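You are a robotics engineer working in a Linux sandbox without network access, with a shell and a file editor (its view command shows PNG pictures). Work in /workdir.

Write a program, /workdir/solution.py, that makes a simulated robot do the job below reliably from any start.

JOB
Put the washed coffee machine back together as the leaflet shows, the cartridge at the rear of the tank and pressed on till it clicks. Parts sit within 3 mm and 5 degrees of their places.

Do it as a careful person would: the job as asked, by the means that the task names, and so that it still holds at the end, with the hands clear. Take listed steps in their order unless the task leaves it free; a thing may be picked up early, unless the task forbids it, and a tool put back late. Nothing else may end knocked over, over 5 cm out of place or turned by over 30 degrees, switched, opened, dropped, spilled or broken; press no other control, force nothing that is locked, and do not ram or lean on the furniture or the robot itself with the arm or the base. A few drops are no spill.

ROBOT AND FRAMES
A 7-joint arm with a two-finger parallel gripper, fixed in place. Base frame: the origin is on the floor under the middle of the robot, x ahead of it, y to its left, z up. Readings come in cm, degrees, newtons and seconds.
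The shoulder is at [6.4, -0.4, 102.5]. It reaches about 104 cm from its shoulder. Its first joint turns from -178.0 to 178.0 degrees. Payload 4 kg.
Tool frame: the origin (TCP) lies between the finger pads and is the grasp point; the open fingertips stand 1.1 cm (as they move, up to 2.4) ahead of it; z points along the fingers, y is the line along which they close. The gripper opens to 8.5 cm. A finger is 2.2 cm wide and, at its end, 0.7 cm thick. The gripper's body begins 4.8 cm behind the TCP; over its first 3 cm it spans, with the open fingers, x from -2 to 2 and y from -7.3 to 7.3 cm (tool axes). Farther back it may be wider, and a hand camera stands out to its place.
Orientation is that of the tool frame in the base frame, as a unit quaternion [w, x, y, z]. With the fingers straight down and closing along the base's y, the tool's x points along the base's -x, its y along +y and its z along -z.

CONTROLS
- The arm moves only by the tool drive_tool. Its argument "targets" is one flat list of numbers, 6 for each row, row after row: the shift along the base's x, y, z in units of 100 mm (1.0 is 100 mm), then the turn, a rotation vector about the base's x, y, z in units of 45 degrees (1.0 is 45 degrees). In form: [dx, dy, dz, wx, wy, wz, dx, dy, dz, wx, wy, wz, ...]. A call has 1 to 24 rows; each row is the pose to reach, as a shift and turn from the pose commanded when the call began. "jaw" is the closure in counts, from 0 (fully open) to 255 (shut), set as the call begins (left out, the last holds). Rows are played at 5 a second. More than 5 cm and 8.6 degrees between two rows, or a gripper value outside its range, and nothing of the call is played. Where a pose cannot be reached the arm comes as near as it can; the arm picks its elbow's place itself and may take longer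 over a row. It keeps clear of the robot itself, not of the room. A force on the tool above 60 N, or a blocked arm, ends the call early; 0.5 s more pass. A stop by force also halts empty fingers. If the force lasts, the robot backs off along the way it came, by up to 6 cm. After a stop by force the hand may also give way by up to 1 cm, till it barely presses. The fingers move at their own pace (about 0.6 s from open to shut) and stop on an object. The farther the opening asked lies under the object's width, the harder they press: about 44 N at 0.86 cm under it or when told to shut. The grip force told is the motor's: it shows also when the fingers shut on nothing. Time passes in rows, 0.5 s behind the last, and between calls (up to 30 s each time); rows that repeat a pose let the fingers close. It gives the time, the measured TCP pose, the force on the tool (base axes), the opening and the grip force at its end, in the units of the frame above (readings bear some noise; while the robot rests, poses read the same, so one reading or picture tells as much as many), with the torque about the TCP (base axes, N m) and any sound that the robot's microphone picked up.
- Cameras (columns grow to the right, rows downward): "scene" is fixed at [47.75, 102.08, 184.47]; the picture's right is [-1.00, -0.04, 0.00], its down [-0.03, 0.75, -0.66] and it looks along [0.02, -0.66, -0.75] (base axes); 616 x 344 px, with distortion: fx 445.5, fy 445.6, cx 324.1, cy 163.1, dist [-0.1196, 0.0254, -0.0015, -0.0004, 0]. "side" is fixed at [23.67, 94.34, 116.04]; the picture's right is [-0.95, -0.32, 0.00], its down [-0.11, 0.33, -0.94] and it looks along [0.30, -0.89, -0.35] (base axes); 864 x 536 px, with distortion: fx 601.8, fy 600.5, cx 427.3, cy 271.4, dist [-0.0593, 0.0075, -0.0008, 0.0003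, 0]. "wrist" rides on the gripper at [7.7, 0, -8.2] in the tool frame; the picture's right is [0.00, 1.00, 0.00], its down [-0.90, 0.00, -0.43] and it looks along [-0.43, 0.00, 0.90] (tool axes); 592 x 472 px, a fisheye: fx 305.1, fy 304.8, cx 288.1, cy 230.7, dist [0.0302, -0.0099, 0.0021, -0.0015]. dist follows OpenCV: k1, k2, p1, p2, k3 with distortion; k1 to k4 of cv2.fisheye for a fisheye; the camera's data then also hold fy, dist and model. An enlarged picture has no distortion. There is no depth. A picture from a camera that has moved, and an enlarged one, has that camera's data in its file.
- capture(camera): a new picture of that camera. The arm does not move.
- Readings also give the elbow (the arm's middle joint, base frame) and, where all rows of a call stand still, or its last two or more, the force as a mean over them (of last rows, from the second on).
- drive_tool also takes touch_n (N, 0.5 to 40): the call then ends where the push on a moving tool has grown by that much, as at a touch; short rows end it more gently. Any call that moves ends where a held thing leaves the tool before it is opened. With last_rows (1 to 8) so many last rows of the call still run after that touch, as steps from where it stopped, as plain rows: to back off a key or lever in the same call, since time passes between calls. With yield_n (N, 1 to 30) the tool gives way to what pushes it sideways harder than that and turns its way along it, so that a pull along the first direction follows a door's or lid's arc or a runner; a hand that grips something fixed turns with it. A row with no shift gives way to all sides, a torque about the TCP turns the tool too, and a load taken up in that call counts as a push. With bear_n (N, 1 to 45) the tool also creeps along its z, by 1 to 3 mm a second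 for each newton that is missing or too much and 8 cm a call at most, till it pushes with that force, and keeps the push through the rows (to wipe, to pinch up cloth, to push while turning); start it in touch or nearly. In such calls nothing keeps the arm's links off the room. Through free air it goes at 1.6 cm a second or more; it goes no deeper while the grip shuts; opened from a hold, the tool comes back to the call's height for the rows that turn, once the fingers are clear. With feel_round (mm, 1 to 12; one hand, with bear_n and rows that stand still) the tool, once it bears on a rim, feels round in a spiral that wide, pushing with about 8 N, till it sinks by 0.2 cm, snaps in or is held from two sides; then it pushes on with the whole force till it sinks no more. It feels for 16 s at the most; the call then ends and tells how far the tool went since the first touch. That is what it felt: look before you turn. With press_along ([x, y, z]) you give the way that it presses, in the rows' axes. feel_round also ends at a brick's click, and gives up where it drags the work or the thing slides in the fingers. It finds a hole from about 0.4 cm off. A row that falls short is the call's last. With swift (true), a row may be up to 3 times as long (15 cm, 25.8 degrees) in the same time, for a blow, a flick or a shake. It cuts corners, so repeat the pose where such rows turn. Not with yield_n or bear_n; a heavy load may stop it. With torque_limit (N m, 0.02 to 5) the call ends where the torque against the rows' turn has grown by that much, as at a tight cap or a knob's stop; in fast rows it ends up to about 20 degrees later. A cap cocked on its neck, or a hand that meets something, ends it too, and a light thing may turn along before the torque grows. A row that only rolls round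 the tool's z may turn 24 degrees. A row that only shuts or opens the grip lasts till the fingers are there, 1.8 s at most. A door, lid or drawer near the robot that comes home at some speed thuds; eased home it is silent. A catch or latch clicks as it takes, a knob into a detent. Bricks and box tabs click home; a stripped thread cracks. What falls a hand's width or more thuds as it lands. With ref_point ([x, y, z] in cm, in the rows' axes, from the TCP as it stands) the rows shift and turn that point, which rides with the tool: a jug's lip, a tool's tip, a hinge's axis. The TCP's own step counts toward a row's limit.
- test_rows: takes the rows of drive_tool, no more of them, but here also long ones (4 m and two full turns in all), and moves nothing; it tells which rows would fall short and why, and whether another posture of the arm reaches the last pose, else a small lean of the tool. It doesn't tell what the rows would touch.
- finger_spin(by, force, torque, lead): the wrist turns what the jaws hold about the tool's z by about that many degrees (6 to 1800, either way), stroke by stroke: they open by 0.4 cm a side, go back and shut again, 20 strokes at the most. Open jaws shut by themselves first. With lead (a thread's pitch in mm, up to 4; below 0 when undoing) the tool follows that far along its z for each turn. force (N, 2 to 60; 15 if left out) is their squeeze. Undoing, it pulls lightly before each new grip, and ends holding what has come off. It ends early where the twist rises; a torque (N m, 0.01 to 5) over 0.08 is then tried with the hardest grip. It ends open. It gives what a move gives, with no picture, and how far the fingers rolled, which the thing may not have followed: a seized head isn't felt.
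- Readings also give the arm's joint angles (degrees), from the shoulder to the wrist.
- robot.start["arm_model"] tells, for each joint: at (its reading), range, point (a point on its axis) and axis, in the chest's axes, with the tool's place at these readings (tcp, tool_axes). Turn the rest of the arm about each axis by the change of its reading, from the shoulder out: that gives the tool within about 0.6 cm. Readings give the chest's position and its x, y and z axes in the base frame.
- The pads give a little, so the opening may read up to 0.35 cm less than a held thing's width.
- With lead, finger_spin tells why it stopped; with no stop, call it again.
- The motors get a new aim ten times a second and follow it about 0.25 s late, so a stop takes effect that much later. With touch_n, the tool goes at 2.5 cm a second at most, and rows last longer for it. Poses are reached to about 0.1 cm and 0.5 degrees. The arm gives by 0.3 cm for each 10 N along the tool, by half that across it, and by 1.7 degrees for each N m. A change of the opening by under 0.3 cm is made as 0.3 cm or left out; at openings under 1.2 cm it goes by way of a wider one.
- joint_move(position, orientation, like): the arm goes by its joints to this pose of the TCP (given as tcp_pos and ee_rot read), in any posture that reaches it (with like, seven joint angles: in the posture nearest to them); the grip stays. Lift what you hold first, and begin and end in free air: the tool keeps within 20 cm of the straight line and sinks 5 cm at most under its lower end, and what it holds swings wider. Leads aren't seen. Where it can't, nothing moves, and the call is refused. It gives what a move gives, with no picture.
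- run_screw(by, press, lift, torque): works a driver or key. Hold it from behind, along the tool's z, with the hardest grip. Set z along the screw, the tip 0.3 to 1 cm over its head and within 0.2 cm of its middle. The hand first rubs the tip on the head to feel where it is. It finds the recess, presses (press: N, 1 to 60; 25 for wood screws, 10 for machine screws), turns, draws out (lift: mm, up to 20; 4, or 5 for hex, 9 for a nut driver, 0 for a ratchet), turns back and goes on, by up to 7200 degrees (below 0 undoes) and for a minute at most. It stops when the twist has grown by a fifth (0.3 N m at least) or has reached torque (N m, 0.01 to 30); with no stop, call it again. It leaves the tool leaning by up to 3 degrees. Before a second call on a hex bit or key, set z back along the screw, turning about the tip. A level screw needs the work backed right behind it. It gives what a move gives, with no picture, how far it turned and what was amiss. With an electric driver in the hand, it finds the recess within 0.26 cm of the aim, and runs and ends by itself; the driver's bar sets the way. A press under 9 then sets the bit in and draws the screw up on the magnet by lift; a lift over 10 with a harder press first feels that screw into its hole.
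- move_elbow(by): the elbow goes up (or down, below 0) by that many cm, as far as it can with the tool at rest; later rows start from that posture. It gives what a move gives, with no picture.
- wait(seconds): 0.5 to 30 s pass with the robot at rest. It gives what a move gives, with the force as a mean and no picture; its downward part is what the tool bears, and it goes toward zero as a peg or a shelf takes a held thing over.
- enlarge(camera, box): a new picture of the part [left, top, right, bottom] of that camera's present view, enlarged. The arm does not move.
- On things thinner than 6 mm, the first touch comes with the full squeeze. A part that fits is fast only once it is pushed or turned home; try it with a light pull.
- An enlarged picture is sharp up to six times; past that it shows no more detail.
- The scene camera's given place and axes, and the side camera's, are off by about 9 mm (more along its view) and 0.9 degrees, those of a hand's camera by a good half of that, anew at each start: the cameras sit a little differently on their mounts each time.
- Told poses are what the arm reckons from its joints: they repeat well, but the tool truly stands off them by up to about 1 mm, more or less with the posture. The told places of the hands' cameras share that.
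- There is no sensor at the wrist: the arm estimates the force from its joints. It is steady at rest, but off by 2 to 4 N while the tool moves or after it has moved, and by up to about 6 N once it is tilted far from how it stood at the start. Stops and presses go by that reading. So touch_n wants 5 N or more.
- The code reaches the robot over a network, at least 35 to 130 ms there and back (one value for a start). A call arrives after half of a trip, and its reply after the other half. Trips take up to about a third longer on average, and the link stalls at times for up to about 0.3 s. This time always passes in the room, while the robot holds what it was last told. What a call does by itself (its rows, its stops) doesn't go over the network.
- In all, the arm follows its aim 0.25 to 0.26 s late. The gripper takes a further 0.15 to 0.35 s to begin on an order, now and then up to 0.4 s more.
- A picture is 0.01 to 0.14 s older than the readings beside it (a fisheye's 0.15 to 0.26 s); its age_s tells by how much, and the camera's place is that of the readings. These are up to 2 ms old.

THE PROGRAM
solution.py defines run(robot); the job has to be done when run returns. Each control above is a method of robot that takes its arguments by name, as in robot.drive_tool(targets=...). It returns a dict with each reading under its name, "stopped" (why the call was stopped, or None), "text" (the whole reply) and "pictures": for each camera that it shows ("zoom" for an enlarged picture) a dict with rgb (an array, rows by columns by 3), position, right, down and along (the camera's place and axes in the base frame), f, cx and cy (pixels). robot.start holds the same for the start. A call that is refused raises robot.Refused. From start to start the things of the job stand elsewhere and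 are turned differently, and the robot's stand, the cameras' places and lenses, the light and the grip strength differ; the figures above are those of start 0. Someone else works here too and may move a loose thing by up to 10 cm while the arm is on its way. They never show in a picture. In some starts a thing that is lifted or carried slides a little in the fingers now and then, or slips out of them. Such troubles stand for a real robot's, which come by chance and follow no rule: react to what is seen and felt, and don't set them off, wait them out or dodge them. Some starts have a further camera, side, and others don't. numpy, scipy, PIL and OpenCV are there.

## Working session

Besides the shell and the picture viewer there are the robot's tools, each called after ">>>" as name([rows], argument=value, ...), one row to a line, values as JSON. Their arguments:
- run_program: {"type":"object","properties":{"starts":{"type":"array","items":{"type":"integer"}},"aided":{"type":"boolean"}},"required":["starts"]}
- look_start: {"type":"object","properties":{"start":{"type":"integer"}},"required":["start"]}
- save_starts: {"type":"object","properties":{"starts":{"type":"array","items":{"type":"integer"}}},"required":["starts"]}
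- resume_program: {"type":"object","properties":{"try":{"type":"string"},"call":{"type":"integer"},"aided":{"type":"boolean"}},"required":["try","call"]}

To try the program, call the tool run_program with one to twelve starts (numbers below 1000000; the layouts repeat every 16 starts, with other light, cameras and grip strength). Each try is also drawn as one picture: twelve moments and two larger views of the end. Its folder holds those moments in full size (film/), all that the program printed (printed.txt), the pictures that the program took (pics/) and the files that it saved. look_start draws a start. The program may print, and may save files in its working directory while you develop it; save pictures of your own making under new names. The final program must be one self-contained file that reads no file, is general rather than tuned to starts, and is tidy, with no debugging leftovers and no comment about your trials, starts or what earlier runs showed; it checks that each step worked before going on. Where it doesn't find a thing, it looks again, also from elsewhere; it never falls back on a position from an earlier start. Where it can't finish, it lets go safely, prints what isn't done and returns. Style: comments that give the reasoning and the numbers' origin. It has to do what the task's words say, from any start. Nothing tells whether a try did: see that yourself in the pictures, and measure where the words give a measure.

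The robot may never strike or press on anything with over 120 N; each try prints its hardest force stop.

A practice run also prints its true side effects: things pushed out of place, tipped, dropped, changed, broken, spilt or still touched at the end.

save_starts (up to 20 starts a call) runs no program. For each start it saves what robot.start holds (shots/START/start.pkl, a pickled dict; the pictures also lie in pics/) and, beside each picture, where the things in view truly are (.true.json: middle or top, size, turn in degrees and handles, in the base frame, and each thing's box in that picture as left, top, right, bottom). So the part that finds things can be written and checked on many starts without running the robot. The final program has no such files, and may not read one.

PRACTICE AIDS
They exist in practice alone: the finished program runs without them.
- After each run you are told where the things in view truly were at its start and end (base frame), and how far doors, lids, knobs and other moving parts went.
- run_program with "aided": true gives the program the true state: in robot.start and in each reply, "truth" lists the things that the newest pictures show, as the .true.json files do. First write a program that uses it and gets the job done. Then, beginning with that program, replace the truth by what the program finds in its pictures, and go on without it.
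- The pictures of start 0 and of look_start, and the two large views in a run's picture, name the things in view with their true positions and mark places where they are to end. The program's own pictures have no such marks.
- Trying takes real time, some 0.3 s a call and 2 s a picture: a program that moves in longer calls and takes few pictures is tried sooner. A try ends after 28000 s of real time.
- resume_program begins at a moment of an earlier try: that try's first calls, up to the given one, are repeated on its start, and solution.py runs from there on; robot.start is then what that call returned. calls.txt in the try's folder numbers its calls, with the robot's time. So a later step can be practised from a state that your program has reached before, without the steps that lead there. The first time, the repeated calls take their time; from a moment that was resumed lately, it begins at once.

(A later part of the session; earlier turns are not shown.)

```bash
cd /workdir && cat src/d_arm.py src/e_scene.py
```

```text
from c_vision import *


# ----------------------------------------------------------------------------------------
# The arm.
# ----------------------------------------------------------------------------------------
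class Trouble(Exception):
    """A step didn't go as it should; the message says what was seen or felt."""


class Missing(Trouble):
    """A thing can't be found, so that trying again is of no use."""


# Shoulder to elbow, elbow to wrist and wrist to TCP, from the robot's arm model.
UPPER_ARM, FOREARM, HAND = 42.08, 31.43, 30.95
# The wrist is kept 0.9 cm short of the stretched arm and 2 cm short of the folded one.
FARTHEST, NEAREST = 72.6, 26.5
# A row may take 5 cm and 8.6 degrees; a call 24 rows.
ROW_CM, ROW_DEGREES, ROWS = 4.0, 7.0, 24
FINGERS_DOWN = turn(X, 180)


def line(a, b, count=20):
    """Poses along the straight way from a to b."""
    spin = rotvec(b @ inv(a))
    return np.array([shift(a[:3, 3] + u * (b - a)[:3, 3]) @ twist(np.r_[0, 0, 0, u * spin]) @ shift(-a[:3, 3]) @ a
                     for u in np.linspace(0, 1, count)])


def paced(way, pace=ROW_CM):
    """Rows along a way of closely spaced poses. It starts and ends with a half step, so that
    corners aren't cut and a held part isn't jerked."""
    turns = Rotation.from_matrix(way[:, :3, :3])
    lengths = np.maximum(np.linalg.norm(np.diff(way[:, :3, 3], axis=0), axis=1) / pace,
                         np.degrees((turns[1:] * turns[:-1].inv()).magnitude()) / ROW_DEGREES) + 1e-6
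    gone = np.r_[0, np.cumsum(lengths)]
    count = int(np.ceil(gone[-1]))
    marks = np.r_[(np.arange(count) + 0.5) / count, 1] * gone[-1]
    rows = np.tile(np.eye(4), (len(marks), 1, 1))
    rows[:, :3, :3] = Slerp(gone, turns)(marks).as_matrix()
    rows[:, :3, 3] = np.column_stack([np.interp(marks, gone, way[:, k, 3]) for k in range(3)])
    return rows


def elbow_up(wrist):
    """For wrist points, from the shoulder: the elbow, the forearm's direction and the elbow's axis."""
    span = np.linalg.norm(wrist, axis=-1, keepdims=True)
    out = wrist / span
    side = unit(np.cross(Z, out))
    ahead = (UPPER_ARM ** 2 - FOREARM ** 2 + span ** 2) / (2 * span)
    elbow = ahead * out + np.sqrt(np.maximum(UPPER_ARM ** 2 - ahead ** 2, 0)) * np.cross(out, side)
    return elbow, unit(wrist - elbow), side


class Arm:
    """Moves the robot and keeps its latest readings."""

    def __init__(self, robot):
        self.robot = robot
        model, self.chest = robot.start['arm_model'], np.array(robot.start['chest position'])
        self.joints = list(zip(self.chest + model['point'], unit(model['axis']), model['at']))
        self.first_pose = frame(self.chest + model['tcp'], *model['tool_axes'])
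        self.shoulder = self.chest + [*model['point'][0][:2], model['point'][1][2]]
        self.clicks = 0
        self.note(robot.start)

    def note(self, reply):
        w, x, y, z = reply['ee_rot']
        self.pose = frame(reply['tcp_pos'], *Rotation.from_quat([x, y, z, w]).as_matrix().T)
        self.opening = float(np.clip(reply['gripper_width'], 0, FULL_OPENING))
        self.force = np.array(reply.get('mean force', reply['contact_force']), float)
        self.angles, self.stopped = np.array(reply['joint angles']), reply['stopped']
        self.clicks += any(word in str(reply.get('heard')) for word in ('snap', 'click'))

    # ------------------------------------------------------------------ reach
    def wrist(self, poses):
        return poses[..., :3, 3] - HAND * poses[..., :3, 2] - self.shoulder

    def posture(self, poses, like=0.0):
        """Tool poses as the arm has them with its elbow up: the wrist's bearing, radius and height
        from the shoulder, and its roll, bend and spin (the last three joints). The arm's limits
        are plain bounds on these, so it can follow any straight line between two postures. Of
        the wrist's two ways to bend, it is the one whose roll is nearer to `like`."""
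        x, z, wrist = poses[..., :3, 0], poses[..., :3, 2], self.wrist(poses)
        _, fore, side = elbow_up(wrist)
        hinge = unit(np.cross(fore, z))
        usual = side * np.cos(np.radians(like)) + np.cross(side, fore) * np.sin(np.radians(like))
        hinge = hinge * np.where(np.sum(hinge * usual, -1, keepdims=True) < 0, -1, 1)

        def angle(a, b, c):
            return np.degrees(np.arctan2(np.sum(a * b, -1), np.sum(a * c, -1)))

        return np.stack([angle(wrist, Y, X), np.linalg.norm(wrist[..., :2], axis=-1), wrist[..., 2],
                         angle(hinge, np.cross(side, fore), side), angle(z, np.cross(hinge, fore), fore),
                         angle(x, hinge, np.cross(z, hinge))], -1)

    def pose_of(self, posture):
        bearing, radius, height, roll, bend, spin = posture
        wrist = radius * radial(bearing) + height * Z
        _, fore, side = elbow_up(wrist)
        hinge = apply(turn(fore, -roll), side)
        z = apply(turn(hinge, bend), fore)
        x = apply(turn(z, -spin), np.cross(z, hinge))
        return frame(self.shoulder + wrist + HAND * z, x, np.cross(z, x), z)

    def angles_for(self, pose, like=0.0):
        """The joint angles of a pose's posture."""
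        bearing, _, _, roll, bend, spin = self.posture(pose, like)
        elbow, fore, _ = elbow_up(self.wrist(pose))
        return np.array([bearing, heading((elbow[2], elbow @ radial(bearing))), 0, angle_between(elbow, fore), roll, bend, spin])

    def forward(self, angles):
        """The tool's poses for rows of joint angles."""
        poses = np.eye(4)
        for (point, axis, at), column in zip(self.joints, angles.T):
            poses = poses @ shift(point) @ np.array([turn(axis, angle - at) for angle in column]) @ shift(-point)
        return poses @ self.first_pose

    def strain(self, poses):
        """What each tool pose costs the arm: 0 if it is easy, infinite if it is out of reach. The
        limits leave room, as the arm moves its elbow and that changes the wrist's angles."""
        _, radius, height, roll, bend, spin = np.moveaxis(self.posture(poses), -1, 0)
        span = np.hypot(radius, height)
        out = np.linalg.norm(poses[..., :2, 3] - self.shoulder[:2], axis=-1)
        cost = 0
        for value, easy, limit in ((span, 67, FARTHEST), (span, 34, NEAREST), (bend, 100, 114), (bend, -25, -90),
                                   (np.abs(bend), 28, 14), (np.abs(roll), 50, 115), (np.abs(spin), 100, 155),
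                                   (out, 28, 20), (radius, 28, 20)):
            share = np.maximum((value - easy) / (limit - easy), 0)
            cost = cost + np.where(share > 1, np.inf, 1.5 * share ** 2)
        return cost

    def rise(self, pose, by):
        """A way up from a pose. It draws in as far as the wrist needs to reach, and leans out where
        the wrist would bend too far. Where it would come straight, at which the arm swings its
        elbow round, the wrist is kept as it is; the hand then swings up by half as much again."""
        if by <= 0:
            return pose[None]
        first = self.posture(pose)
        for stiff in (False, True):
            way = []
            for height in np.linspace(0, by / 1.5 if stiff else by, 8)[1:]:
                up = shift(0, 0, height) @ pose
                _, radius, level = self.posture(up)[:3]
                limits = np.sqrt(np.maximum(np.array([NEAREST + 1, FARTHEST - 0.2]) ** 2 - level ** 2, 20 ** 2))
                inward = self.wrist(up) * [1, 1, 0] * (np.clip(radius, *limits) / radius - 1)
                way.append(np.minimum(self.posture(shift(inward) @ up, first[3]), [999, 999, 999, 999, 114, 999]))
            way = np.array(way)
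            if stiff:
                way[:, 3:] = first[3:]
            if (np.min(way[:, 4] * np.sign(first[4])) > min(abs(first[4]), 24) - 1
                    and np.abs(way[:, 3] - first[3]).max() < 45 and np.abs(way[:, 5]).max() < 160):
                break
        return np.array([pose] + [self.pose_of(posture) for posture in way])

    # ------------------------------------------------------------------ moves
    def drive(self, **arguments):
        try:
            self.note(self.robot.drive_tool(**arguments))
        except self.robot.Refused as refusal:
            raise Trouble(f'a move was refused: {refusal}')

    def play(self, poses, **options):
        """Drives through the poses; tells whether it got to the last. Each call's rows count from
        the measured pose, which takes out what the arm sags under a load."""
        poses = list(poses)
        while poses:
            rows = np.array([np.r_[pose[:3, 3] - self.pose[:3, 3], rotvec(pose @ inv(self.pose))]
                             for pose in poses[:ROWS]])
            # Far round, rotation vectors lie farther apart than the turns they stand for.
            too_far = np.linalg.norm(np.diff(rows[:, 3:], axis=0), axis=1) > 8.3
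            count = 1 + np.argmax(too_far) if too_far.any() else len(rows)
            targets = (rows[:count] / np.repeat([10, 45], 3)).ravel().tolist()
            self.drive(targets=targets, **options)
            miss = inv(poses[count - 1]) @ self.pose
            if self.stopped or np.linalg.norm(miss[:3, 3]) > 0.8 or np.linalg.norm(rotvec(miss)) > 1.3:
                return False
            poses = poses[count:]
        return True

    def glide(self, pose, pace=2.0, **options):
        """Goes straight to a pose nearby and comes to rest there."""
        return self.play([*paced(line(self.pose, pose, 2), pace), pose], **options)

    def open_to(self, opening):
        """Sets the fingers and stands still till they are there (1.4 s, with their delay)."""
        jaw = int(round(255 * np.clip(1 - opening / FULL_OPENING, 0, 1)))
        self.drive(targets=[0.0] * 6 * 5, jaw=jaw)

    def bear(self, force, **options):
        """Presses straight down with that force for 1.6 s."""
        self.drive(targets=[0.0] * 6 * 8, bear_n=force, press_along=[0, 0, -1], **options)

    def swing(self, angles, pose):
        """Goes by the joints, through rows of angles, to the pose that they end at. This is what
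        keeps the elbow up. Each move stays so near its chord that it needs no detour."""
        way = self.forward(angles)
        ends = way[[0, -1], :3, 3]
        aside = np.linalg.norm(way[:, :3, 3] - np.linspace(*ends, len(way)), axis=1).max()
        if len(way) > 4 and (aside > 14 or way[:, 2, 3].min() < ends[:, 2].min() - 3):
            half = len(way) // 2
            return self.swing(angles[:half + 1], way[half]) and self.swing(angles[half:], pose)
        try:
            self.note(self.robot.joint_move(position=pose[:3, 3].tolist(), like=angles[-1].tolist(),
                                            orientation=np.roll(Rotation.from_matrix(pose[:3, :3]).as_quat(), 1).tolist()))
        except self.robot.Refused:
            return self.play(paced(np.array([self.pose, *way[1:-1], pose])))
        return not self.stopped
from d_arm import *


# ----------------------------------------------------------------------------------------
# Where things are, and ways between them.
# ----------------------------------------------------------------------------------------
def placed(poses, balls):
    """Balls given in a frame, for each of that frame's poses."""
    centres = balls[..., :3] @ np.swapaxes(poses[..., :3, :3], -1, -2) + poses[..., None, :3, 3]
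    return np.concatenate([centres, np.broadcast_to(balls[..., 3:], (*centres.shape[:-1], 1))], -1)


def gaps_to(model, pose, balls, most):
    """How far each ball is from a thing; no more is told than `most`."""
    gaps = np.full(balls.shape[:-1], float(most))
    local = apply(inv(pose), balls[..., :3])
    outside = np.abs(local - model.middle) - model.half
    near = np.maximum(np.maximum(outside[..., 0], outside[..., 1]), outside[..., 2]) - balls[..., 3] < most
    gaps[near] = np.minimum(model.distance(local[near]) - balls[..., 3][near], most)
    return gaps


class Scene:
    """The table and the poses of the things on it. A part in the hand is not among them.
    `bases` tells for parts in the machine or the block which of the two they are in.
    `failed` holds tool poses at which something went wrong."""

    def __init__(self, table):
        self.table, self.poses, self.bases, self.failed = table, {}, {}, []

    @property
    def height(self):
        return self.table[2, 3]

    def group(self, name):
        """A thing and the parts that are in it."""
        return [name] + [part for part, base in self.bases.items() if base == name]

    def bodies(self, names=None, without=()):
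        return [(PARTS[name].model, self.poses[name]) for name in (self.poses if names is None else names)
                if name not in without]

    def move(self, name, motion):
        for part in self.group(name):
            self.poses[part] = motion @ self.poses[part]

    def remove(self, name):
        self.bases.pop(name, None)
        return self.poses.pop(name, None)

    def safe_height(self, balls):
        """How high each ball has to pass, given that a thing may have been moved by 10 cm since it
        was seen: over the loose parts (12 cm), and near the machine over that too. Until the
        leaflet is found, that (26 cm) may stand anywhere."""
        safe = np.full(balls.shape[:-1], self.height + (13 if 'leaflet' in self.poses else 29))
        if 'machine' in self.poses:
            top = max(apply(pose, model.points)[:, 2].max() for model, pose in self.bodies(self.group('machine')))
            outside = np.abs(apply(inv(self.poses['machine']), balls[..., :3])) - PARTS['machine'].model.half
            near = np.linalg.norm(np.maximum(outside[..., :2], 0), axis=-1) < 10 + balls[..., 3]
            safe[near] = np.maximum(safe[near], top + 1)
        return safe

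    def clearance(self, balls, without=(), most=3.0, table_spare=0.0):
        """The least gap of each set of balls to the table, the room and the things. Walls and a
        counter stand just past the table's ends and back."""
        if not balls.size:
            return np.zeros(balls.shape[:-2])
        x, y, z = np.moveaxis(apply(inv(self.table), balls[..., :3]), -1, 0)
        room = np.minimum(TABLE_HALF[0] - np.abs(x), TABLE_HALF[1] - y) - balls[..., 3]
        gaps = np.minimum(room, (z - balls[..., 3]) * (1 + table_spare))
        flat = balls.reshape(-1, 4)
        low, high = (flat[:, :3] - flat[:, 3:]).min(0), (flat[:, :3] + flat[:, 3:]).max(0)
        for model, pose in self.bodies(without=without):
            middle = apply(pose, model.middle)
            if np.linalg.norm(middle - np.clip(middle, low, high)) < model.reach + most:
                gaps = np.minimum(gaps, gaps_to(model, pose, balls, most))
        return np.minimum(gaps.min(-1), most)


def shunning(poses, failed):
    """An added cost for tool poses within 2 cm and 15 degrees of ones that led to trouble."""
    return sum(2.0 * ((np.linalg.norm(poses[:, :3, 3] - pose[:3, 3], axis=1) < 2)
                      & (np.sum(poses[:, :3, :3] * pose[:3, :3], (1, 2)) > 1 + 2 * np.cos(np.radians(15))))
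               for pose in failed)


def arm_balls(arm, poses, balls):
    """The hand's balls at each pose, and the forearm's, which may pass low over the machine."""
    wrist = arm.wrist(poses)[..., None, :]
    forearm = arm.shoulder + wrist + np.array([[0.2], [0.4], [0.6]]) * (elbow_up(wrist)[0] - wrist)
    forearm = np.concatenate([forearm, np.full((*forearm.shape[:-1], 1), 5.0)], -1)
    return np.concatenate([placed(poses, balls), forearm], -2)


def route(arm, scene, goal, balls, balls_after, may_rise=True):
    """A way up, joint angles that swing over, and a way down to a pose, where the hand has
    `balls_after`. It is the lowest route that keeps 2.5 cm from everything, or as near to that as
    its ends allow, and that over a distance stays above the scene's safe height. None if none is free."""
    lowest = [np.min(placed(pose, held) @ [0, 0, 1, -1]) for pose, held in ((arm.pose, balls), (goal, balls_after))]
    ends, lowest[0] = np.array([arm.pose, goal]), lowest[0] if may_rise else np.inf
    near = np.linalg.norm((goal - arm.pose)[:2, 3]) < 6 and np.linalg.norm(rotvec(goal @ inv(arm.pose))) < 30
    best = (-np.inf, None)
    for height in [0] * bool(near) + list(scene.height + np.arange(14.5, 52, 3)):
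        up, down = (arm.rise(pose, height - low if height - low > 0.7 else 0) for pose, low in zip(ends, lowest))
        first = arm.angles if len(up) == 1 else arm.angles_for(up[-1], arm.angles[4])
        angles = np.linspace(first, arm.angles_for(down[-1], arm.posture(goal)[3]), 41)
        over = arm.forward(angles)
        legs = [np.concatenate([leg[:1], paced(leg, 2.0)]) if len(leg) > 1 else leg for leg in (up, over, down[::-1])]
        around = [arm_balls(arm, leg, held) for leg, held in zip(legs, (balls, balls, balls_after))]
        gaps = np.concatenate([scene.clearance(leg) for leg in around])
        gone = np.linalg.norm(np.concatenate(legs)[:, None, :3, 3] - ends[:, :3, 3], axis=-1)
        spare = np.min(gaps - np.minimum(2.5, np.min(gaps[[0, -1]] + 0.1 * gone, 1)))
        if not near:
            spare -= 0.1 * max(np.max(scene.safe_height(around[1]) - around[1] @ [0, 0, 1, -1]), 0)
        if gaps.min() > min(0.3, gaps[0], gaps[-1]) - 0.1 and spare > best[0] + 0.02:
            best = (spare, (up, angles, down[::-1]))
        if best[0] > -0.15:
            break
    return best[1]


@functools.lru_cache(maxsize=None)
def sight_frames():
    """Frames whose z looks down at the origin, up to 50 degrees off the vertical, rolled all round."""
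    return np.array([turn(radial(side), slant) @ turn(Z, roll) @ FINGERS_DOWN
                     for slant in range(0, 51, 10) for side in range(0, 360 if slant else 1, 30)
                     for roll in range(0, 360, 20)])


def viewpoints(arm, scene, camera, target, distance, balls):
    """Tool poses that put the target 14 degrees above the middle of the wrist picture, clear of
    the fingers, with their costs and their lines of sight."""
    sights = sight_frames()
    poses = shift(target) @ sights @ shift(0, 0, -distance) @ turn(X, -14) @ inv(camera.on_tool)
    cost = arm.strain(poses) + np.abs(arm.posture(poses)[:, 5]) / 200 + shunning(poses, scene.failed)
    fit_for_it = np.isfinite(cost)
    poses, cost, sights = poses[fit_for_it], cost[fit_for_it], sights[fit_for_it]
    clear = scene.clearance(arm_balls(arm, poses, balls), most=4) >= 4
    return poses[clear], cost[clear], sights[clear, :3, 2]
```

>>> run_program(starts=[0,1,3,5,6,7,9,13], aided=true)

```text
start 0: the program ran to its end; ended at 1477 s after 722 calls; force stops 0; side effects: none; picture: runs/015_start0/film.png
truly, at the start (base frame, cm): coffee machine middle [64.1, 0.5, 82.5], turned -98.0 degrees; water tank middle [76.9, 21.0, 79.0], turned -115.0 degrees; riser pipe middle [48.5, 34.5, 80.2], turned -90.0 degrees; tank lid middle [66.4, 38.0, 75.2], turned -22.0 degrees; coffee jug middle [72.1, -21.6, 78.0], turned -87.0 degrees; jug lid middle [70.1, -44.0, 75.1], turned -160.0 degrees; mixing tube middle [48.5, 27.5, 78.6], turned -90.0 degrees; basket bracket middle [44.3, -12.1, 75.4], turned 141.0 degrees; filter basket middle [46.5, -34.7, 77.0], turned 117.0 degrees; mesh filter middle [60.3, -22.6, 76.3], turned 79.0 degrees; basket lid middle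 [59.0, -33.5, 75.8], turned -90.0 degrees; outlet arm middle [48.2, 7.6, 75.2], turned 88.0 degrees; coffee scoop middle [53.7, 46.4, 74.9], turned -43.0 degrees; filter cartridge middle [57.3, 23.6, 75.3], turned 75.0 degrees; drying block middle [48.5, 27.5, 75.6], turned -90.0 degrees
truly, at the end (base frame, cm): coffee machine middle [64.1, 0.5, 82.5], turned -98.0 degrees; water tank middle [65.4, 9.0, 90.0], turned -98.0 degrees; riser pipe middle [65.4, 9.0, 91.2], turned -99.0 degrees; tank lid middle [65.3, 9.0, 95.6], turned -98.0 degrees; coffee jug middle [63.0, -6.3, 80.6], turned -99.0 degrees; jug lid middle [63.3, -4.5, 85.0], turned 164.0 degrees; mixing tube middle [63.3, -4.5, 82.8], turned -113.0 degrees; basket bracket middle [63.7, -2.0, 89.3], turned -98.0 degrees; filter basket middle [63.2, -4.5, 90.2], turned -148.0 degrees; mesh filter middle [63.1, -4.6, 90.0], turned 99.0 degrees; basket lid middle [63.2, -4.7, 94.5], turned 131.0 degrees; outlet arm middle [64.6, 4.2, 96.2], turned -98.0 degrees; coffee scoop middle [59.3, 3.5, 81.2], turned -99.0 degrees; filter cartridge middle [68.6, 8.5, 89.8], turned 163.0 degrees; drying block middle [48.5, 27.5, 75.6], turned -90.0 degrees
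truly, parts that move: microwave start button slides from 0 (shut) to 2 (open) mm: -0 at the start, -0 to -0 on the way, -0 at the end
[165] The tank lid doesn't sit well and is set right.
[198] The tank lid doesn't sit well and is set right.
[263] The jug doesn't sit well and is set right.
[317] The jug lid doesn't sit well and is set right.
[322] Trying again: the jug lid has been moved.
[335] The jug lid doesn't sit well and is set right.
[340] Trying again: the jug lid has been moved.
[411] The bracket doesn't sit well and is set right.
[444] The bracket doesn't sit well and is set right.
[546] Trying again: the basket lid stops 0.5 cm short.
[585] Trying again: the scoop has been moved.
[618] Trying again: the outlet arm is not where it was.
[659] The outlet arm doesn't sit well and is set right.
[692] The outlet arm doesn't sit well and is set right.
[697] Trying again: the outlet arm has been moved.
[720] Not done: jug lid, basket, basket lid, outlet arm.
[722] OFF: basket [ 0.08 -0.2  -0.07] yaw 0 tilt 1; mesh [ 0.19 -0.28 -0.03] yaw 0 tilt 1; basket lid [ 0.27 -0.17 -0.03] yaw 0 tilt 1; outlet arm [-1.98 -0.02 -0.9 ] yaw 0 tilt 12
[722] calls 722 time 1464.8 cpu 199

start 1: the program ran to its end; ended at 1426 s after 714 calls; force stops 0; side effects: none; picture: runs/015_start1/film.png
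truly, at the start (base frame, cm): coffee machine middle [68.8, 2.3, 82.5], turned -96.0 degrees; water tank middle [67.3, 22.6, 79.0], turned -90.0 degrees; riser pipe middle [53.5, 34.5, 80.2], turned -90.0 degrees; tank lid middle [81.0, 28.3, 75.2], turned 31.0 degrees; coffee jug middle [74.2, -25.2, 78.0], turned -87.0 degrees; jug lid middle [74.7, -41.6, 75.1], turned -76.0 degrees; mixing tube middle [53.5, 27.5, 78.6], turned -90.0 degrees; basket bracket middle [50.4, -11.5, 75.4], turned 165.0 degrees; filter basket middle [50.9, -25.0, 77.0], turned -78.0 degrees; mesh filter middle [63.7, -18.9, 76.3], turned -89.0 degrees; basket lid middle [55.7, -39.3, 75.8], turned 5.0 degrees; outlet arm middle [53.9, 4.6, 75.2], turned 107.0 degrees; coffee scoop middle [57.6, 35.6, 74.9], turned 17.0 degrees; filter cartridge middle [62.8, 41.8, 75.3], turned 93.0 degrees; drying block middle [53.5, 27.5, 75.6], turned -90.0 degrees
truly, at the end (base frame, cm): coffee machine middle [68.8, 2.3, 82.5], turned -96.0 degrees; water tank middle [69.7, 10.8, 90.0], turned -96.0 degrees; riser pipe middle [69.7, 10.8, 91.2], turned -126.0 degrees; tank lid middle [69.8, 10.9, 95.6], turned -96.0 degrees; coffee jug middle [68.0, -4.6, 80.6], turned -96.0 degrees; jug lid middle [68.2, -2.5, 85.0], turned 49.0 degrees; mixing tube middle [68.2, -2.5, 82.8], turned 84.0 degrees; basket bracket middle [68.5, -0.3, 89.3], turned -96.0 degrees; filter basket middle [68.2, -2.8, 90.2], turned -2.0 degrees; mesh filter middle [68.2, -2.9, 90.0], turned -124.0 degrees; basket lid middle [68.2, -3.0, 94.5], turned 82.0 degrees; outlet arm middle [70.2, 7.3, 94.7], turned -113.0 degrees; coffee scoop middle [63.8, 5.1, 81.2], turned -97.0 degrees; filter cartridge middle [72.9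, 10.5, 89.8], turned -180.0 degrees
truly, parts that move: microwave start button slides from 0 (shut) to 2 (open) mm: -0 at the start, -0 to -0 on the way, -0 at the end
[71] Trying again: the tank is not where it was.
[114] Trying again: there is no free way for the arm.
[115] Trying again: there is no free way for the arm.
[116] Trying again: there is no free way for the arm.
[360] The basket doesn't sit well and is set right.
[367] Trying again: the fingers met something 0.5 cm short of the basket.
[422] The mesh doesn't sit well and is set right.
[455] The mesh doesn't sit well and is set right.
[559] Trying again: the scoop has been moved.
[624] The outlet arm doesn't sit well and is set right.
[656] Trying again: the outlet arm is not in its seat.
[665] Trying again: the outlet arm is not where it was.
[711] Stopping: the outlet arm is nowhere to be seen.
[712] Not done: tank lid, basket, mesh, outlet arm.
[714] OFF: mesh [ 0.23 -0.05 -0.03] yaw 0 tilt 1; basket lid [ 0.33 -0.04 -0.03] yaw 0 tilt 1; outlet arm [-3.36  0.87 -2.4 ] yaw -17 tilt 45
[714] calls 714 time 1426.1 cpu 195

start 3: the program ran to its end; ended at 1175 s after 540 calls; force stops 0; side effects: none; picture: runs/015_start3/film.png
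truly, at the start (base frame, cm): coffee machine middle [69.2, 29.6, 82.5], turned -41.0 degrees; water tank middle [58.2, 47.9, 79.0], turned -60.0 degrees; riser pipe middle [29.5, 34.4, 80.2], turned -49.0 degrees; tank lid middle [47.3, 55.0, 75.2], turned -109.0 degrees; coffee jug middle [86.3, 11.6, 78.0], turned -52.0 degrees; jug lid middle [98.2, 5.9, 75.1], turned 136.0 degrees; mixing tube middle [34.2, 29.2, 78.6], turned -49.0 degrees; basket bracket middle [60.1, 4.7, 75.4], turned -45.0 degrees; filter basket middle [71.7, -7.2, 77.0], turned -40.0 degrees; mesh filter middle [67.1, 11.3, 76.3], turned -46.0 degrees; basket lid middle [88.8, -10.7, 75.8], turned -68.0 degrees; outlet arm middle [52.6, 21.8, 75.2], turned -41.0 degrees; coffee scoop middle [47.2, 11.9, 74.9], turned -31.0 degrees; filter cartridge middle [46.2, 39.3, 75.3], turned 59.0 degrees; drying block middle [34.2, 29.2, 75.6], turned -49.0 degrees
truly, at the end (base frame, cm): coffee machine middle [69.2, 29.3, 82.5], turned -42.0 degrees; water tank middle [63.0, 35.0, 90.0], turned -42.0 degrees; riser pipe middle [63.0, 35.0, 91.2], turned -10.0 degrees; tank lid middle [63.0, 34.9, 95.6], turned -42.0 degrees; coffee jug middle [74.4, 24.7, 80.6], turned -42.0 degrees; jug lid middle [73.0, 25.9, 85.0], turned -133.0 degrees; mixing tube middle [72.9, 26.0, 82.8], turned -6.0 degrees; basket bracket middle [71.1, 27.6, 89.3], turned -42.0 degrees; filter basket middle [73.0, 26.1, 90.2], turned -18.0 degrees; mesh filter middle [73.1, 26.1, 90.0], turned 44.0 degrees; basket lid middle [73.1, 26.1, 94.5], turned -63.0 degrees; outlet arm middle [69.8, 29.0, 96.4], turned -41.0 degrees; coffee scoop middle [64.1, 26.9, 81.2], turned -42.0 degrees; filter cartridge middle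 [65.1, 37.4, 89.8], turned -141.0 degrees; drying block middle [34.2, 29.2, 75.6], turned -48.0 degrees
truly, parts that move: microwave start button slides from 0 (shut) to 2 (open) mm: -0 at the start, -0 to -0 on the way, -0 at the end
[258] Trying again: the bracket stops 2.1 cm short.
[267] Trying again: the bracket stops 1.5 cm short.
[296] Trying again: the bracket stops 1.4 cm short.
[336] Trying again: the mesh is not where it was.
[416] Trying again: the scoop has been moved.
[477] The outlet arm doesn't sit well and is set right.
[509] The outlet arm doesn't sit well and is set right.
[515] Trying again: the outlet arm has been moved.
[538] Not done: outlet arm.
[540] OFF: mesh [ 0.04  0.23 -0.03] yaw 0 tilt 1; basket lid [ 0.04  0.23 -0.03] yaw 0 tilt 1; outlet arm [ 2.4   0.18 -0.7 ] yaw 1 tilt 1
[540] calls 540 time 1165.2 cpu 145

start 5: the program ran to its end; ended at 1153 s after 560 calls; force stops 0; side effects: none; picture: runs/015_start5/film.png
truly, at the start (base frame, cm): coffee machine middle [54.5, 1.5, 82.5], turned -90.0 degrees; water tank middle [61.8, 20.2, 79.0], turned 82.0 degrees; riser pipe middle [36.3, 34.7, 80.2], turned -93.0 degrees; tank lid middle [68.9, 32.3, 75.2], turned 2.0 degrees; coffee jug middle [62.4, -20.2, 78.0], turned -93.0 degrees; jug lid middle [62.5, -33.7, 75.1], turned -101.0 degrees; mixing tube middle [36.0, 27.7, 78.6], turned -93.0 degrees; basket bracket middle [41.3, -12.5, 75.4], turned -87.0 degrees; filter basket middle [37.2, -38.5, 77.0], turned 11.0 degrees; mesh filter middle [67.1, -47.3, 76.3], turned -128.0 degrees; basket lid middle [49.9, -28.6, 75.8], turned -77.0 degrees; outlet arm middle [37.9, 6.5, 75.2], turned -15.0 degrees; coffee scoop middle [66.6, 3.0, 74.9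], turned 23.0 degrees; filter cartridge middle [46.9, 23.0, 75.3], turned 79.0 degrees; drying block middle [36.0, 27.7, 75.6], turned -93.0 degrees
truly, at the end (base frame, cm): coffee machine middle [54.4, 1.5, 82.5], turned -90.0 degrees; water tank middle [54.4, 10.1, 90.0], turned -90.0 degrees; riser pipe middle [54.4, 10.0, 91.2], turned -90.0 degrees; tank lid middle [54.4, 10.1, 95.6], turned -90.0 degrees; coffee jug middle [54.4, -5.4, 80.6], turned -90.0 degrees; jug lid middle [54.4, -3.5, 85.0], turned -71.0 degrees; mixing tube middle [54.3, -3.5, 82.8], turned 134.0 degrees; basket bracket middle [54.4, -1.0, 89.3], turned -90.0 degrees; filter basket middle [54.4, -3.4, 90.2], turned -6.0 degrees; mesh filter middle [54.5, -3.5, 90.0], turned -9.0 degrees; basket lid middle [54.5, -3.4, 94.5], turned 41.0 degrees; outlet arm middle [54.5, 3.3, 97.0], turned -89.0 degrees; coffee scoop middle [49.3, 3.8, 81.3], turned -90.0 degrees; filter cartridge middle [57.6, 10.1, 89.7], turned -175.0 degrees; drying block middle [36.0, 27.7, 75.6], turned -93.0 degrees
truly, parts that move: microwave start button slides from 0 (shut) to 2 (open) mm: -0 at the start, -0 to -0 on the way, -0 at the end
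[70] The tank doesn't sit well and is set right.
[294] The bracket doesn't sit well and is set right.
[327] The bracket doesn't sit well and is set right.
[394] The basket doesn't sit well and is set right.
[489] Trying again: the scoop has been moved.
[558] Not done: basket.
[560] OFF: 
[560] calls 560 time 1140.2 cpu 137

start 6: the program ran to its end; ended at 997 s after 480 calls; force stops 0; side effects: none; picture: runs/015_start6/film.png
truly, at the start (base frame, cm): coffee machine middle [67.3, 10.4, 82.5], turned 92.0 degrees; water tank middle [83.9, 12.6, 79.0], turned -13.0 degrees; riser pipe middle [49.9, 41.8, 80.2], turned -96.0 degrees; tank lid middle [86.4, 30.0, 75.2], turned -83.0 degrees; coffee jug middle [75.8, -11.3, 78.0], turned -78.0 degrees; jug lid middle [67.5, -42.5, 75.1], turned -105.0 degrees; mixing tube middle [49.2, 34.8, 78.6], turned -96.0 degrees; basket bracket middle [54.0, -11.6, 75.4], turned -92.0 degrees; filter basket middle [49.6, -31.3, 77.0], turned 144.0 degrees; mesh filter middle [64.2, -9.7, 76.3], turned 85.0 degrees; basket lid middle [67.5, -25.7, 75.8], turned 170.0 degrees; outlet arm middle [51.5, 10.4, 75.2], turned -134.0 degrees; coffee scoop middle [54.0, 20.8, 74.9], turned -62.0 degrees; filter cartridge middle [64.7, 35.7, 75.3], turned 75.0 degrees
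truly, at the end (base frame, cm): coffee machine middle [71.3, 14.5, 82.5], turned 92.0 degrees; water tank middle [71.5, 6.0, 90.0], turned 92.0 degrees; riser pipe middle [71.5, 6.1, 91.2], turned -177.0 degrees; tank lid middle [71.6, 6.0, 95.6], turned -88.0 degrees; coffee jug middle [71.1, 21.3, 80.6], turned 92.0 degrees; jug lid middle [71.0, 19.3, 85.0], turned -10.0 degrees; mixing tube middle [71.0, 19.3, 82.8], turned -163.0 degrees; basket bracket middle [71.2, 17.0, 89.3], turned 92.0 degrees; filter basket middle [71.1, 19.4, 90.2], turned 85.0 degrees; mesh filter middle [71.0, 19.3, 90.0], turned -171.0 degrees; basket lid middle [71.1, 19.4, 94.5], turned -85.0 degrees; outlet arm middle [51.5, 10.4, 75.2], turned -134.0 degrees; coffee scoop middle [54.0, 20.8, 74.9], turned -62.0 degrees; filter cartridge middle [68.4, 5.9, 89.8], turned -142.0 degrees; drying block middle [49.2, 34.8, 75.6], turned -96.0 degrees
truly, parts that move: microwave start button slides from 0 (shut) to 2 (open) mm: -0 at the start, -0 to -0 on the way, -0 at the end
[52] Trying again: the machine is not where it was.
[248] The tube doesn't sit well and is set right.
[280] The tube doesn't sit well and is set right.
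[367] The basket doesn't sit well and is set right.
[400] The basket doesn't sit well and is set right.
[477] Trying again: no grip gets the scoop to its place.
[477] Trying again: no grip gets the scoop to its place.
[477] Trying again: no grip gets the scoop to its place.
[477] Trying again: no grip gets the scoop to its place.
[477] Trying again: no grip gets the scoop to its place.
[477] Trying again: no grip gets the scoop to its place.
[477] Trying again: no grip gets the scoop to its place.
[477] Trying again: no grip gets the scoop to its place.
[477] Trying again: no grip gets the scoop to its place.
[477] Stopping: trying again is of no use.
[478] Not done: tube, scoop, outlet arm.
[480] OFF: jug lid [-0.19  0.13  0.  ] yaw 0 tilt 0; tube [-0.19  0.13 -0.  ] yaw 0 tilt 0; mesh [-0.19  0.13 -0.03] yaw 0 tilt 1; scoop [ 9.1  22.27 -6.4 ] yaw -154 tilt 90; outlet arm [ -1.65  19.93 -21.9 ] yaw 134 tilt 0
[480] calls 480 time 997.1 cpu 221

start 7: the program ran to its end; ended at 1034 s after 510 calls; force stops 0; side effects: none; picture: runs/015_start7/film.png
truly, at the start (base frame, cm): coffee machine middle [50.3, 38.7, 82.5], turned -34.0 degrees; water tank middle [40.1, 59.4, 79.0], turned -155.0 degrees; riser pipe middle [15.1, 52.1, 80.2], turned -46.0 degrees; tank lid middle [27.6, 74.7, 75.2], turned 67.0 degrees; coffee jug middle [75.7, 29.1, 78.0], turned -43.0 degrees; jug lid middle [87.2, 16.7, 75.1], turned 92.0 degrees; mixing tube middle [20.0, 47.0, 78.6], turned -46.0 degrees; basket bracket middle [47.7, 16.2, 75.4], turned -49.0 degrees; filter basket middle [57.8, 2.3, 77.0], turned 85.0 degrees; mesh filter middle [64.9, 22.6, 76.3], turned 127.0 degrees; basket lid middle [74.7, 7.5, 75.8], turned -110.0 degrees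; outlet arm middle [31.0, 27.3, 75.2], turned 137.0 degrees; coffee scoop middle [33.8, 31.9, 74.9], turned -133.0 degrees; filter cartridge middle [21.9, 58.7, 75.3], turned -112.0 degrees; drying block middle [20.0, 47.0, 75.6], turned -46.0 degrees
truly, at the end (base frame, cm): coffee machine middle [50.3, 38.7, 82.5], turned -35.0 degrees; water tank middle [43.4, 43.6, 90.0], turned -34.0 degrees; riser pipe middle [43.4, 43.6, 91.2], turned -30.0 degrees; tank lid middle [43.4, 43.6, 95.6], turned -33.0 degrees; coffee jug middle [56.1, 34.9, 80.6], turned -34.0 degrees; jug lid middle [54.5, 35.9, 85.0], turned 145.0 degrees; mixing tube middle [54.5, 35.9, 82.8], turned -139.0 degrees; basket bracket middle [52.5, 37.3, 90.4], turned -35.0 degrees; filter basket middle [55.0, 9.4, 77.0], turned -169.0 degrees; mesh filter middle [64.9, 22.6, 76.3], turned 127.0 degrees; basket lid middle [74.7, 7.5, 75.8], turned -110.0 degrees; outlet arm middle [31.0, 27.3, 75.2], turned 137.0 degrees; coffee scoop middle [33.8, 31.9, 74.9], turned -133.0 degrees; filter cartridge middle [45.2, 46.2, 89.8], turned -174.0 degrees
truly, parts that move: microwave start button slides from 0 (shut) to 2 (open) mm: -0 at the start, -0 to -0 on the way, -0 at the end
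[265] The bracket doesn't sit well and is set right.
[317] The bracket doesn't sit well and is set right.
[383] The basket doesn't sit well and is set right.
[417] The basket doesn't sit well and is set right.
[432] Trying again: the machine is not where it was.
[440] Trying again: the machine is not where it was.
[448] Trying again: the machine is not where it was.
[458] Trying again: the machine is not where it was.
[466] Trying again: the machine is not where it was.
[476] Trying again: the machine is not where it was.
[484] Trying again: the machine is not where it was.
[492] Trying again: the machine is not where it was.
[500] Trying again: the machine is not where it was.
[500] Stopping: trying again is of no use.
[508] Not done: bracket, basket, mesh, basket lid, scoop, outlet arm.
[510] OFF: jug [ 0.1   0.21 -0.03] yaw 1 tilt 0; bracket [0.01 0.12 1.01] yaw 0 tilt 3; basket [ 15.66 -21.31 -13.27] yaw 0 tilt 0; mesh [ 16.19  -4.81 -13.73] yaw 0 tilt 0; basket lid [ 32.88 -11.56 -18.73] yaw 0 tilt 0; scoop [-7.42 -9.83 -6.4 ] yaw -98 tilt 90; outlet arm [ -7.52 -20.41 -21.9 ] yaw 172 tilt 0
[510] calls 510 time 1033.3 cpu 144

start 9: the program ran to its end; ended at 959 s after 500 calls; force stops 0; side effects: none; picture: runs/015_start9/film.png
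truly, at the start (base frame, cm): coffee machine middle [64.0, 2.1, 82.5], turned -80.0 degrees; water tank middle [63.4, 24.7, 79.0], turned 97.0 degrees; riser pipe middle [51.1, 34.0, 80.2], turned -89.0 degrees; tank lid middle [62.8, 35.5, 75.2], turned -61.0 degrees; coffee jug middle [72.3, -24.5, 78.0], turned 74.0 degrees; jug lid middle [52.4, -46.1, 75.1], turned -46.0 degrees; mixing tube middle [51.2, 27.0, 78.6], turned -89.0 degrees; basket bracket middle [47.6, -12.8, 75.4], turned -91.0 degrees; filter basket middle [46.1, -28.9, 77.0], turned -10.0 degrees; mesh filter middle [48.2, 7.4, 76.3], turned 147.0 degrees; basket lid middle [59.3, -30.9, 75.8], turned 94.0 degrees; outlet arm middle [42.8, 36.7, 75.2], turned 92.0 degrees; coffee scoop middle [76.3, 25.1, 74.9], turned 96.0 degrees; filter cartridge middle [61.1, 47.0, 75.3], turned -154.0 degrees
truly, at the end (base frame, cm): coffee machine middle [64.0, 2.1, 82.5], turned -80.0 degrees; water tank middle [62.4, 10.5, 90.0], turned -80.0 degrees; riser pipe middle [62.4, 10.4, 91.2], turned -80.0 degrees; tank lid middle [62.4, 10.5, 95.6], turned -80.0 degrees; coffee jug middle [65.3, -4.7, 80.6], turned -80.0 degrees; jug lid middle [65.0, -2.8, 85.0], turned 160.0 degrees; mixing tube middle [65.0, -2.8, 82.8], turned -95.0 degrees; basket bracket middle [64.5, -0.4, 89.3], turned -80.0 degrees; filter basket middle [64.9, -2.7, 90.2], turned -28.0 degrees; mesh filter middle [64.9, -2.7, 90.0], turned -61.0 degrees; basket lid middle [64.9, -2.8, 94.5], turned 151.0 degrees; outlet arm middle [42.8, 36.7, 75.2], turned 92.0 degrees; coffee scoop middle [76.3, 25.1, 74.9], turned 96.0 degrees; filter cartridge middle [65.6, 11.0, 89.8], turned 17.0 degrees
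truly, parts that move: microwave start button slides from 0 (shut) to 2 (open) mm: -0 at the start, -0 to -0 on the way, -0 at the end
[74] The tank doesn't sit well and is set right.
[79] Trying again: the tank has been moved.
[91] The tank doesn't sit well and is set right.
[431] The basket lid doesn't sit well and is set right.
[436] Trying again: the basket lid has been moved.
[449] Trying again: the basket lid is not in its seat.
[497] Stopping: the basket lid is nowhere to be seen.
[498] Not done: basket lid, scoop, outlet arm.
[500] OFF: scoop [-18.31  21.31  -6.4 ] yaw 176 tilt 90; outlet arm [-36.   -14.87 -21.9 ] yaw 172 tilt 0
[500] calls 500 time 959.1 cpu 114

start 13: the program ran to its end; ended at 491 s after 283 calls; force stops 0; side effects: none; picture: runs/015_start13/film.png
truly, at the start (base frame, cm): coffee machine middle [67.3, 0.5, 82.5], turned -91.0 degrees; water tank middle [66.3, 19.5, 79.0], turned -74.0 degrees; riser pipe middle [49.3, 29.8, 80.2], turned -81.0 degrees; tank lid middle [53.2, 3.8, 75.2], turned 150.0 degrees; coffee jug middle [79.6, -21.8, 78.0], turned 171.0 degrees; jug lid middle [76.7, -43.4, 75.1], turned 121.0 degrees; mixing tube middle [50.3, 22.9, 78.6], turned -81.0 degrees; basket bracket middle [52.4, -11.7, 75.4], turned -92.0 degrees; filter basket middle [52.9, -26.2, 77.0], turned -81.0 degrees; mesh filter middle [64.2, -22.4, 76.3], turned -95.0 degrees; basket lid middle [62.1, -42.0, 75.8], turned -143.0 degrees; outlet arm middle [78.1, 26.6, 75.2], turned 112.0 degrees; coffee scoop middle [79.3, 7.9, 74.9], turned -45.0 degrees; filter cartridge middle [60.4, 46.3, 75.3], turned -41.0 degrees; drying block middle [50.3, 22.9, 75.6], turned -81.0 degrees
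truly, at the end (base frame, cm): coffee machine middle [67.3, 0.4, 82.5], turned -90.0 degrees; water tank middle [50.9, -18.2, 77.4], turned -146.0 degrees; riser pipe middle [49.3, 29.8, 80.2], turned -81.0 degrees; tank lid middle [53.2, 3.8, 75.2], turned 150.0 degrees; coffee jug middle [79.6, -21.8, 78.0], turned 171.0 degrees; jug lid middle [76.7, -43.4, 75.1], turned 121.0 degrees; mixing tube middle [50.3, 22.9, 78.6], turned -81.0 degrees; basket bracket middle [43.6, -18.0, 75.4], turned -84.0 degrees; filter basket middle [53.1, -26.3, 77.0], turned -79.0 degrees; mesh filter middle [64.2, -22.4, 76.3], turned -95.0 degrees; basket lid middle [62.1, -42.0, 75.8], turned -143.0 degrees; outlet arm middle [78.1, 26.6, 75.2], turned 112.0 degrees; coffee scoop middle [79.3, 7.9, 74.9], turned -45.0 degrees; filter cartridge middle [53.7, -16.6, 76.9], turned 32.0 degrees
truly, parts that move: microwave start button slides from 0 (shut) to 2 (open) mm: -0 at the start, -0 to -0 on the way, -0 at the end
[137] The cartridge doesn't sit well and is set right.
[163] The cartridge doesn't sit well and is set right.
[170] Trying again: the fingers met something 0.5 cm short of the cartridge.
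[172] HEARD 172 thud None
[280] Stopping: the cartridge is nowhere to be seen.
[281] Not done: cartridge, pipe, tank lid, jug, jug lid, tube, bracket, basket, mesh, basket lid, scoop, outlet arm.
[283] OFF: tank [ 27.1 -16.4 -12.6] yaw -56 tilt 89; cartridge [ 25.5 -16.8 -12.8] yaw 0 tilt 93; pipe [-20.9 -18.  -11. ] yaw 0 tilt 0; tank lid [  5.1  -14.1  -20.47] yaw 60 tilt 0; jug [15.37 12.3  -2.63] yaw -99 tilt 0; jug lid [38.8  9.4 -9.9] yaw 0 tilt 0; tube [-27.5 -17.   -4.2] yaw 0 tilt 0; bracket [ 15.8  -23.7  -13.99] yaw 6 tilt 0; basket [ 21.7  -14.2  -13.27] yaw 0 tilt 0; mesh [ 17.8   -3.1  -13.73] yaw 0 tilt 0; basket lid [ 37.4   -5.2  -18.73] yaw 0 tilt 0; scoop [-5.3 17.2 -6.4] yaw 45 tilt 90; outlet arm [-24.45  10.8  -21.9 ] yaw -158 tilt 0
[283] calls 283 time 490.8 cpu 77
```

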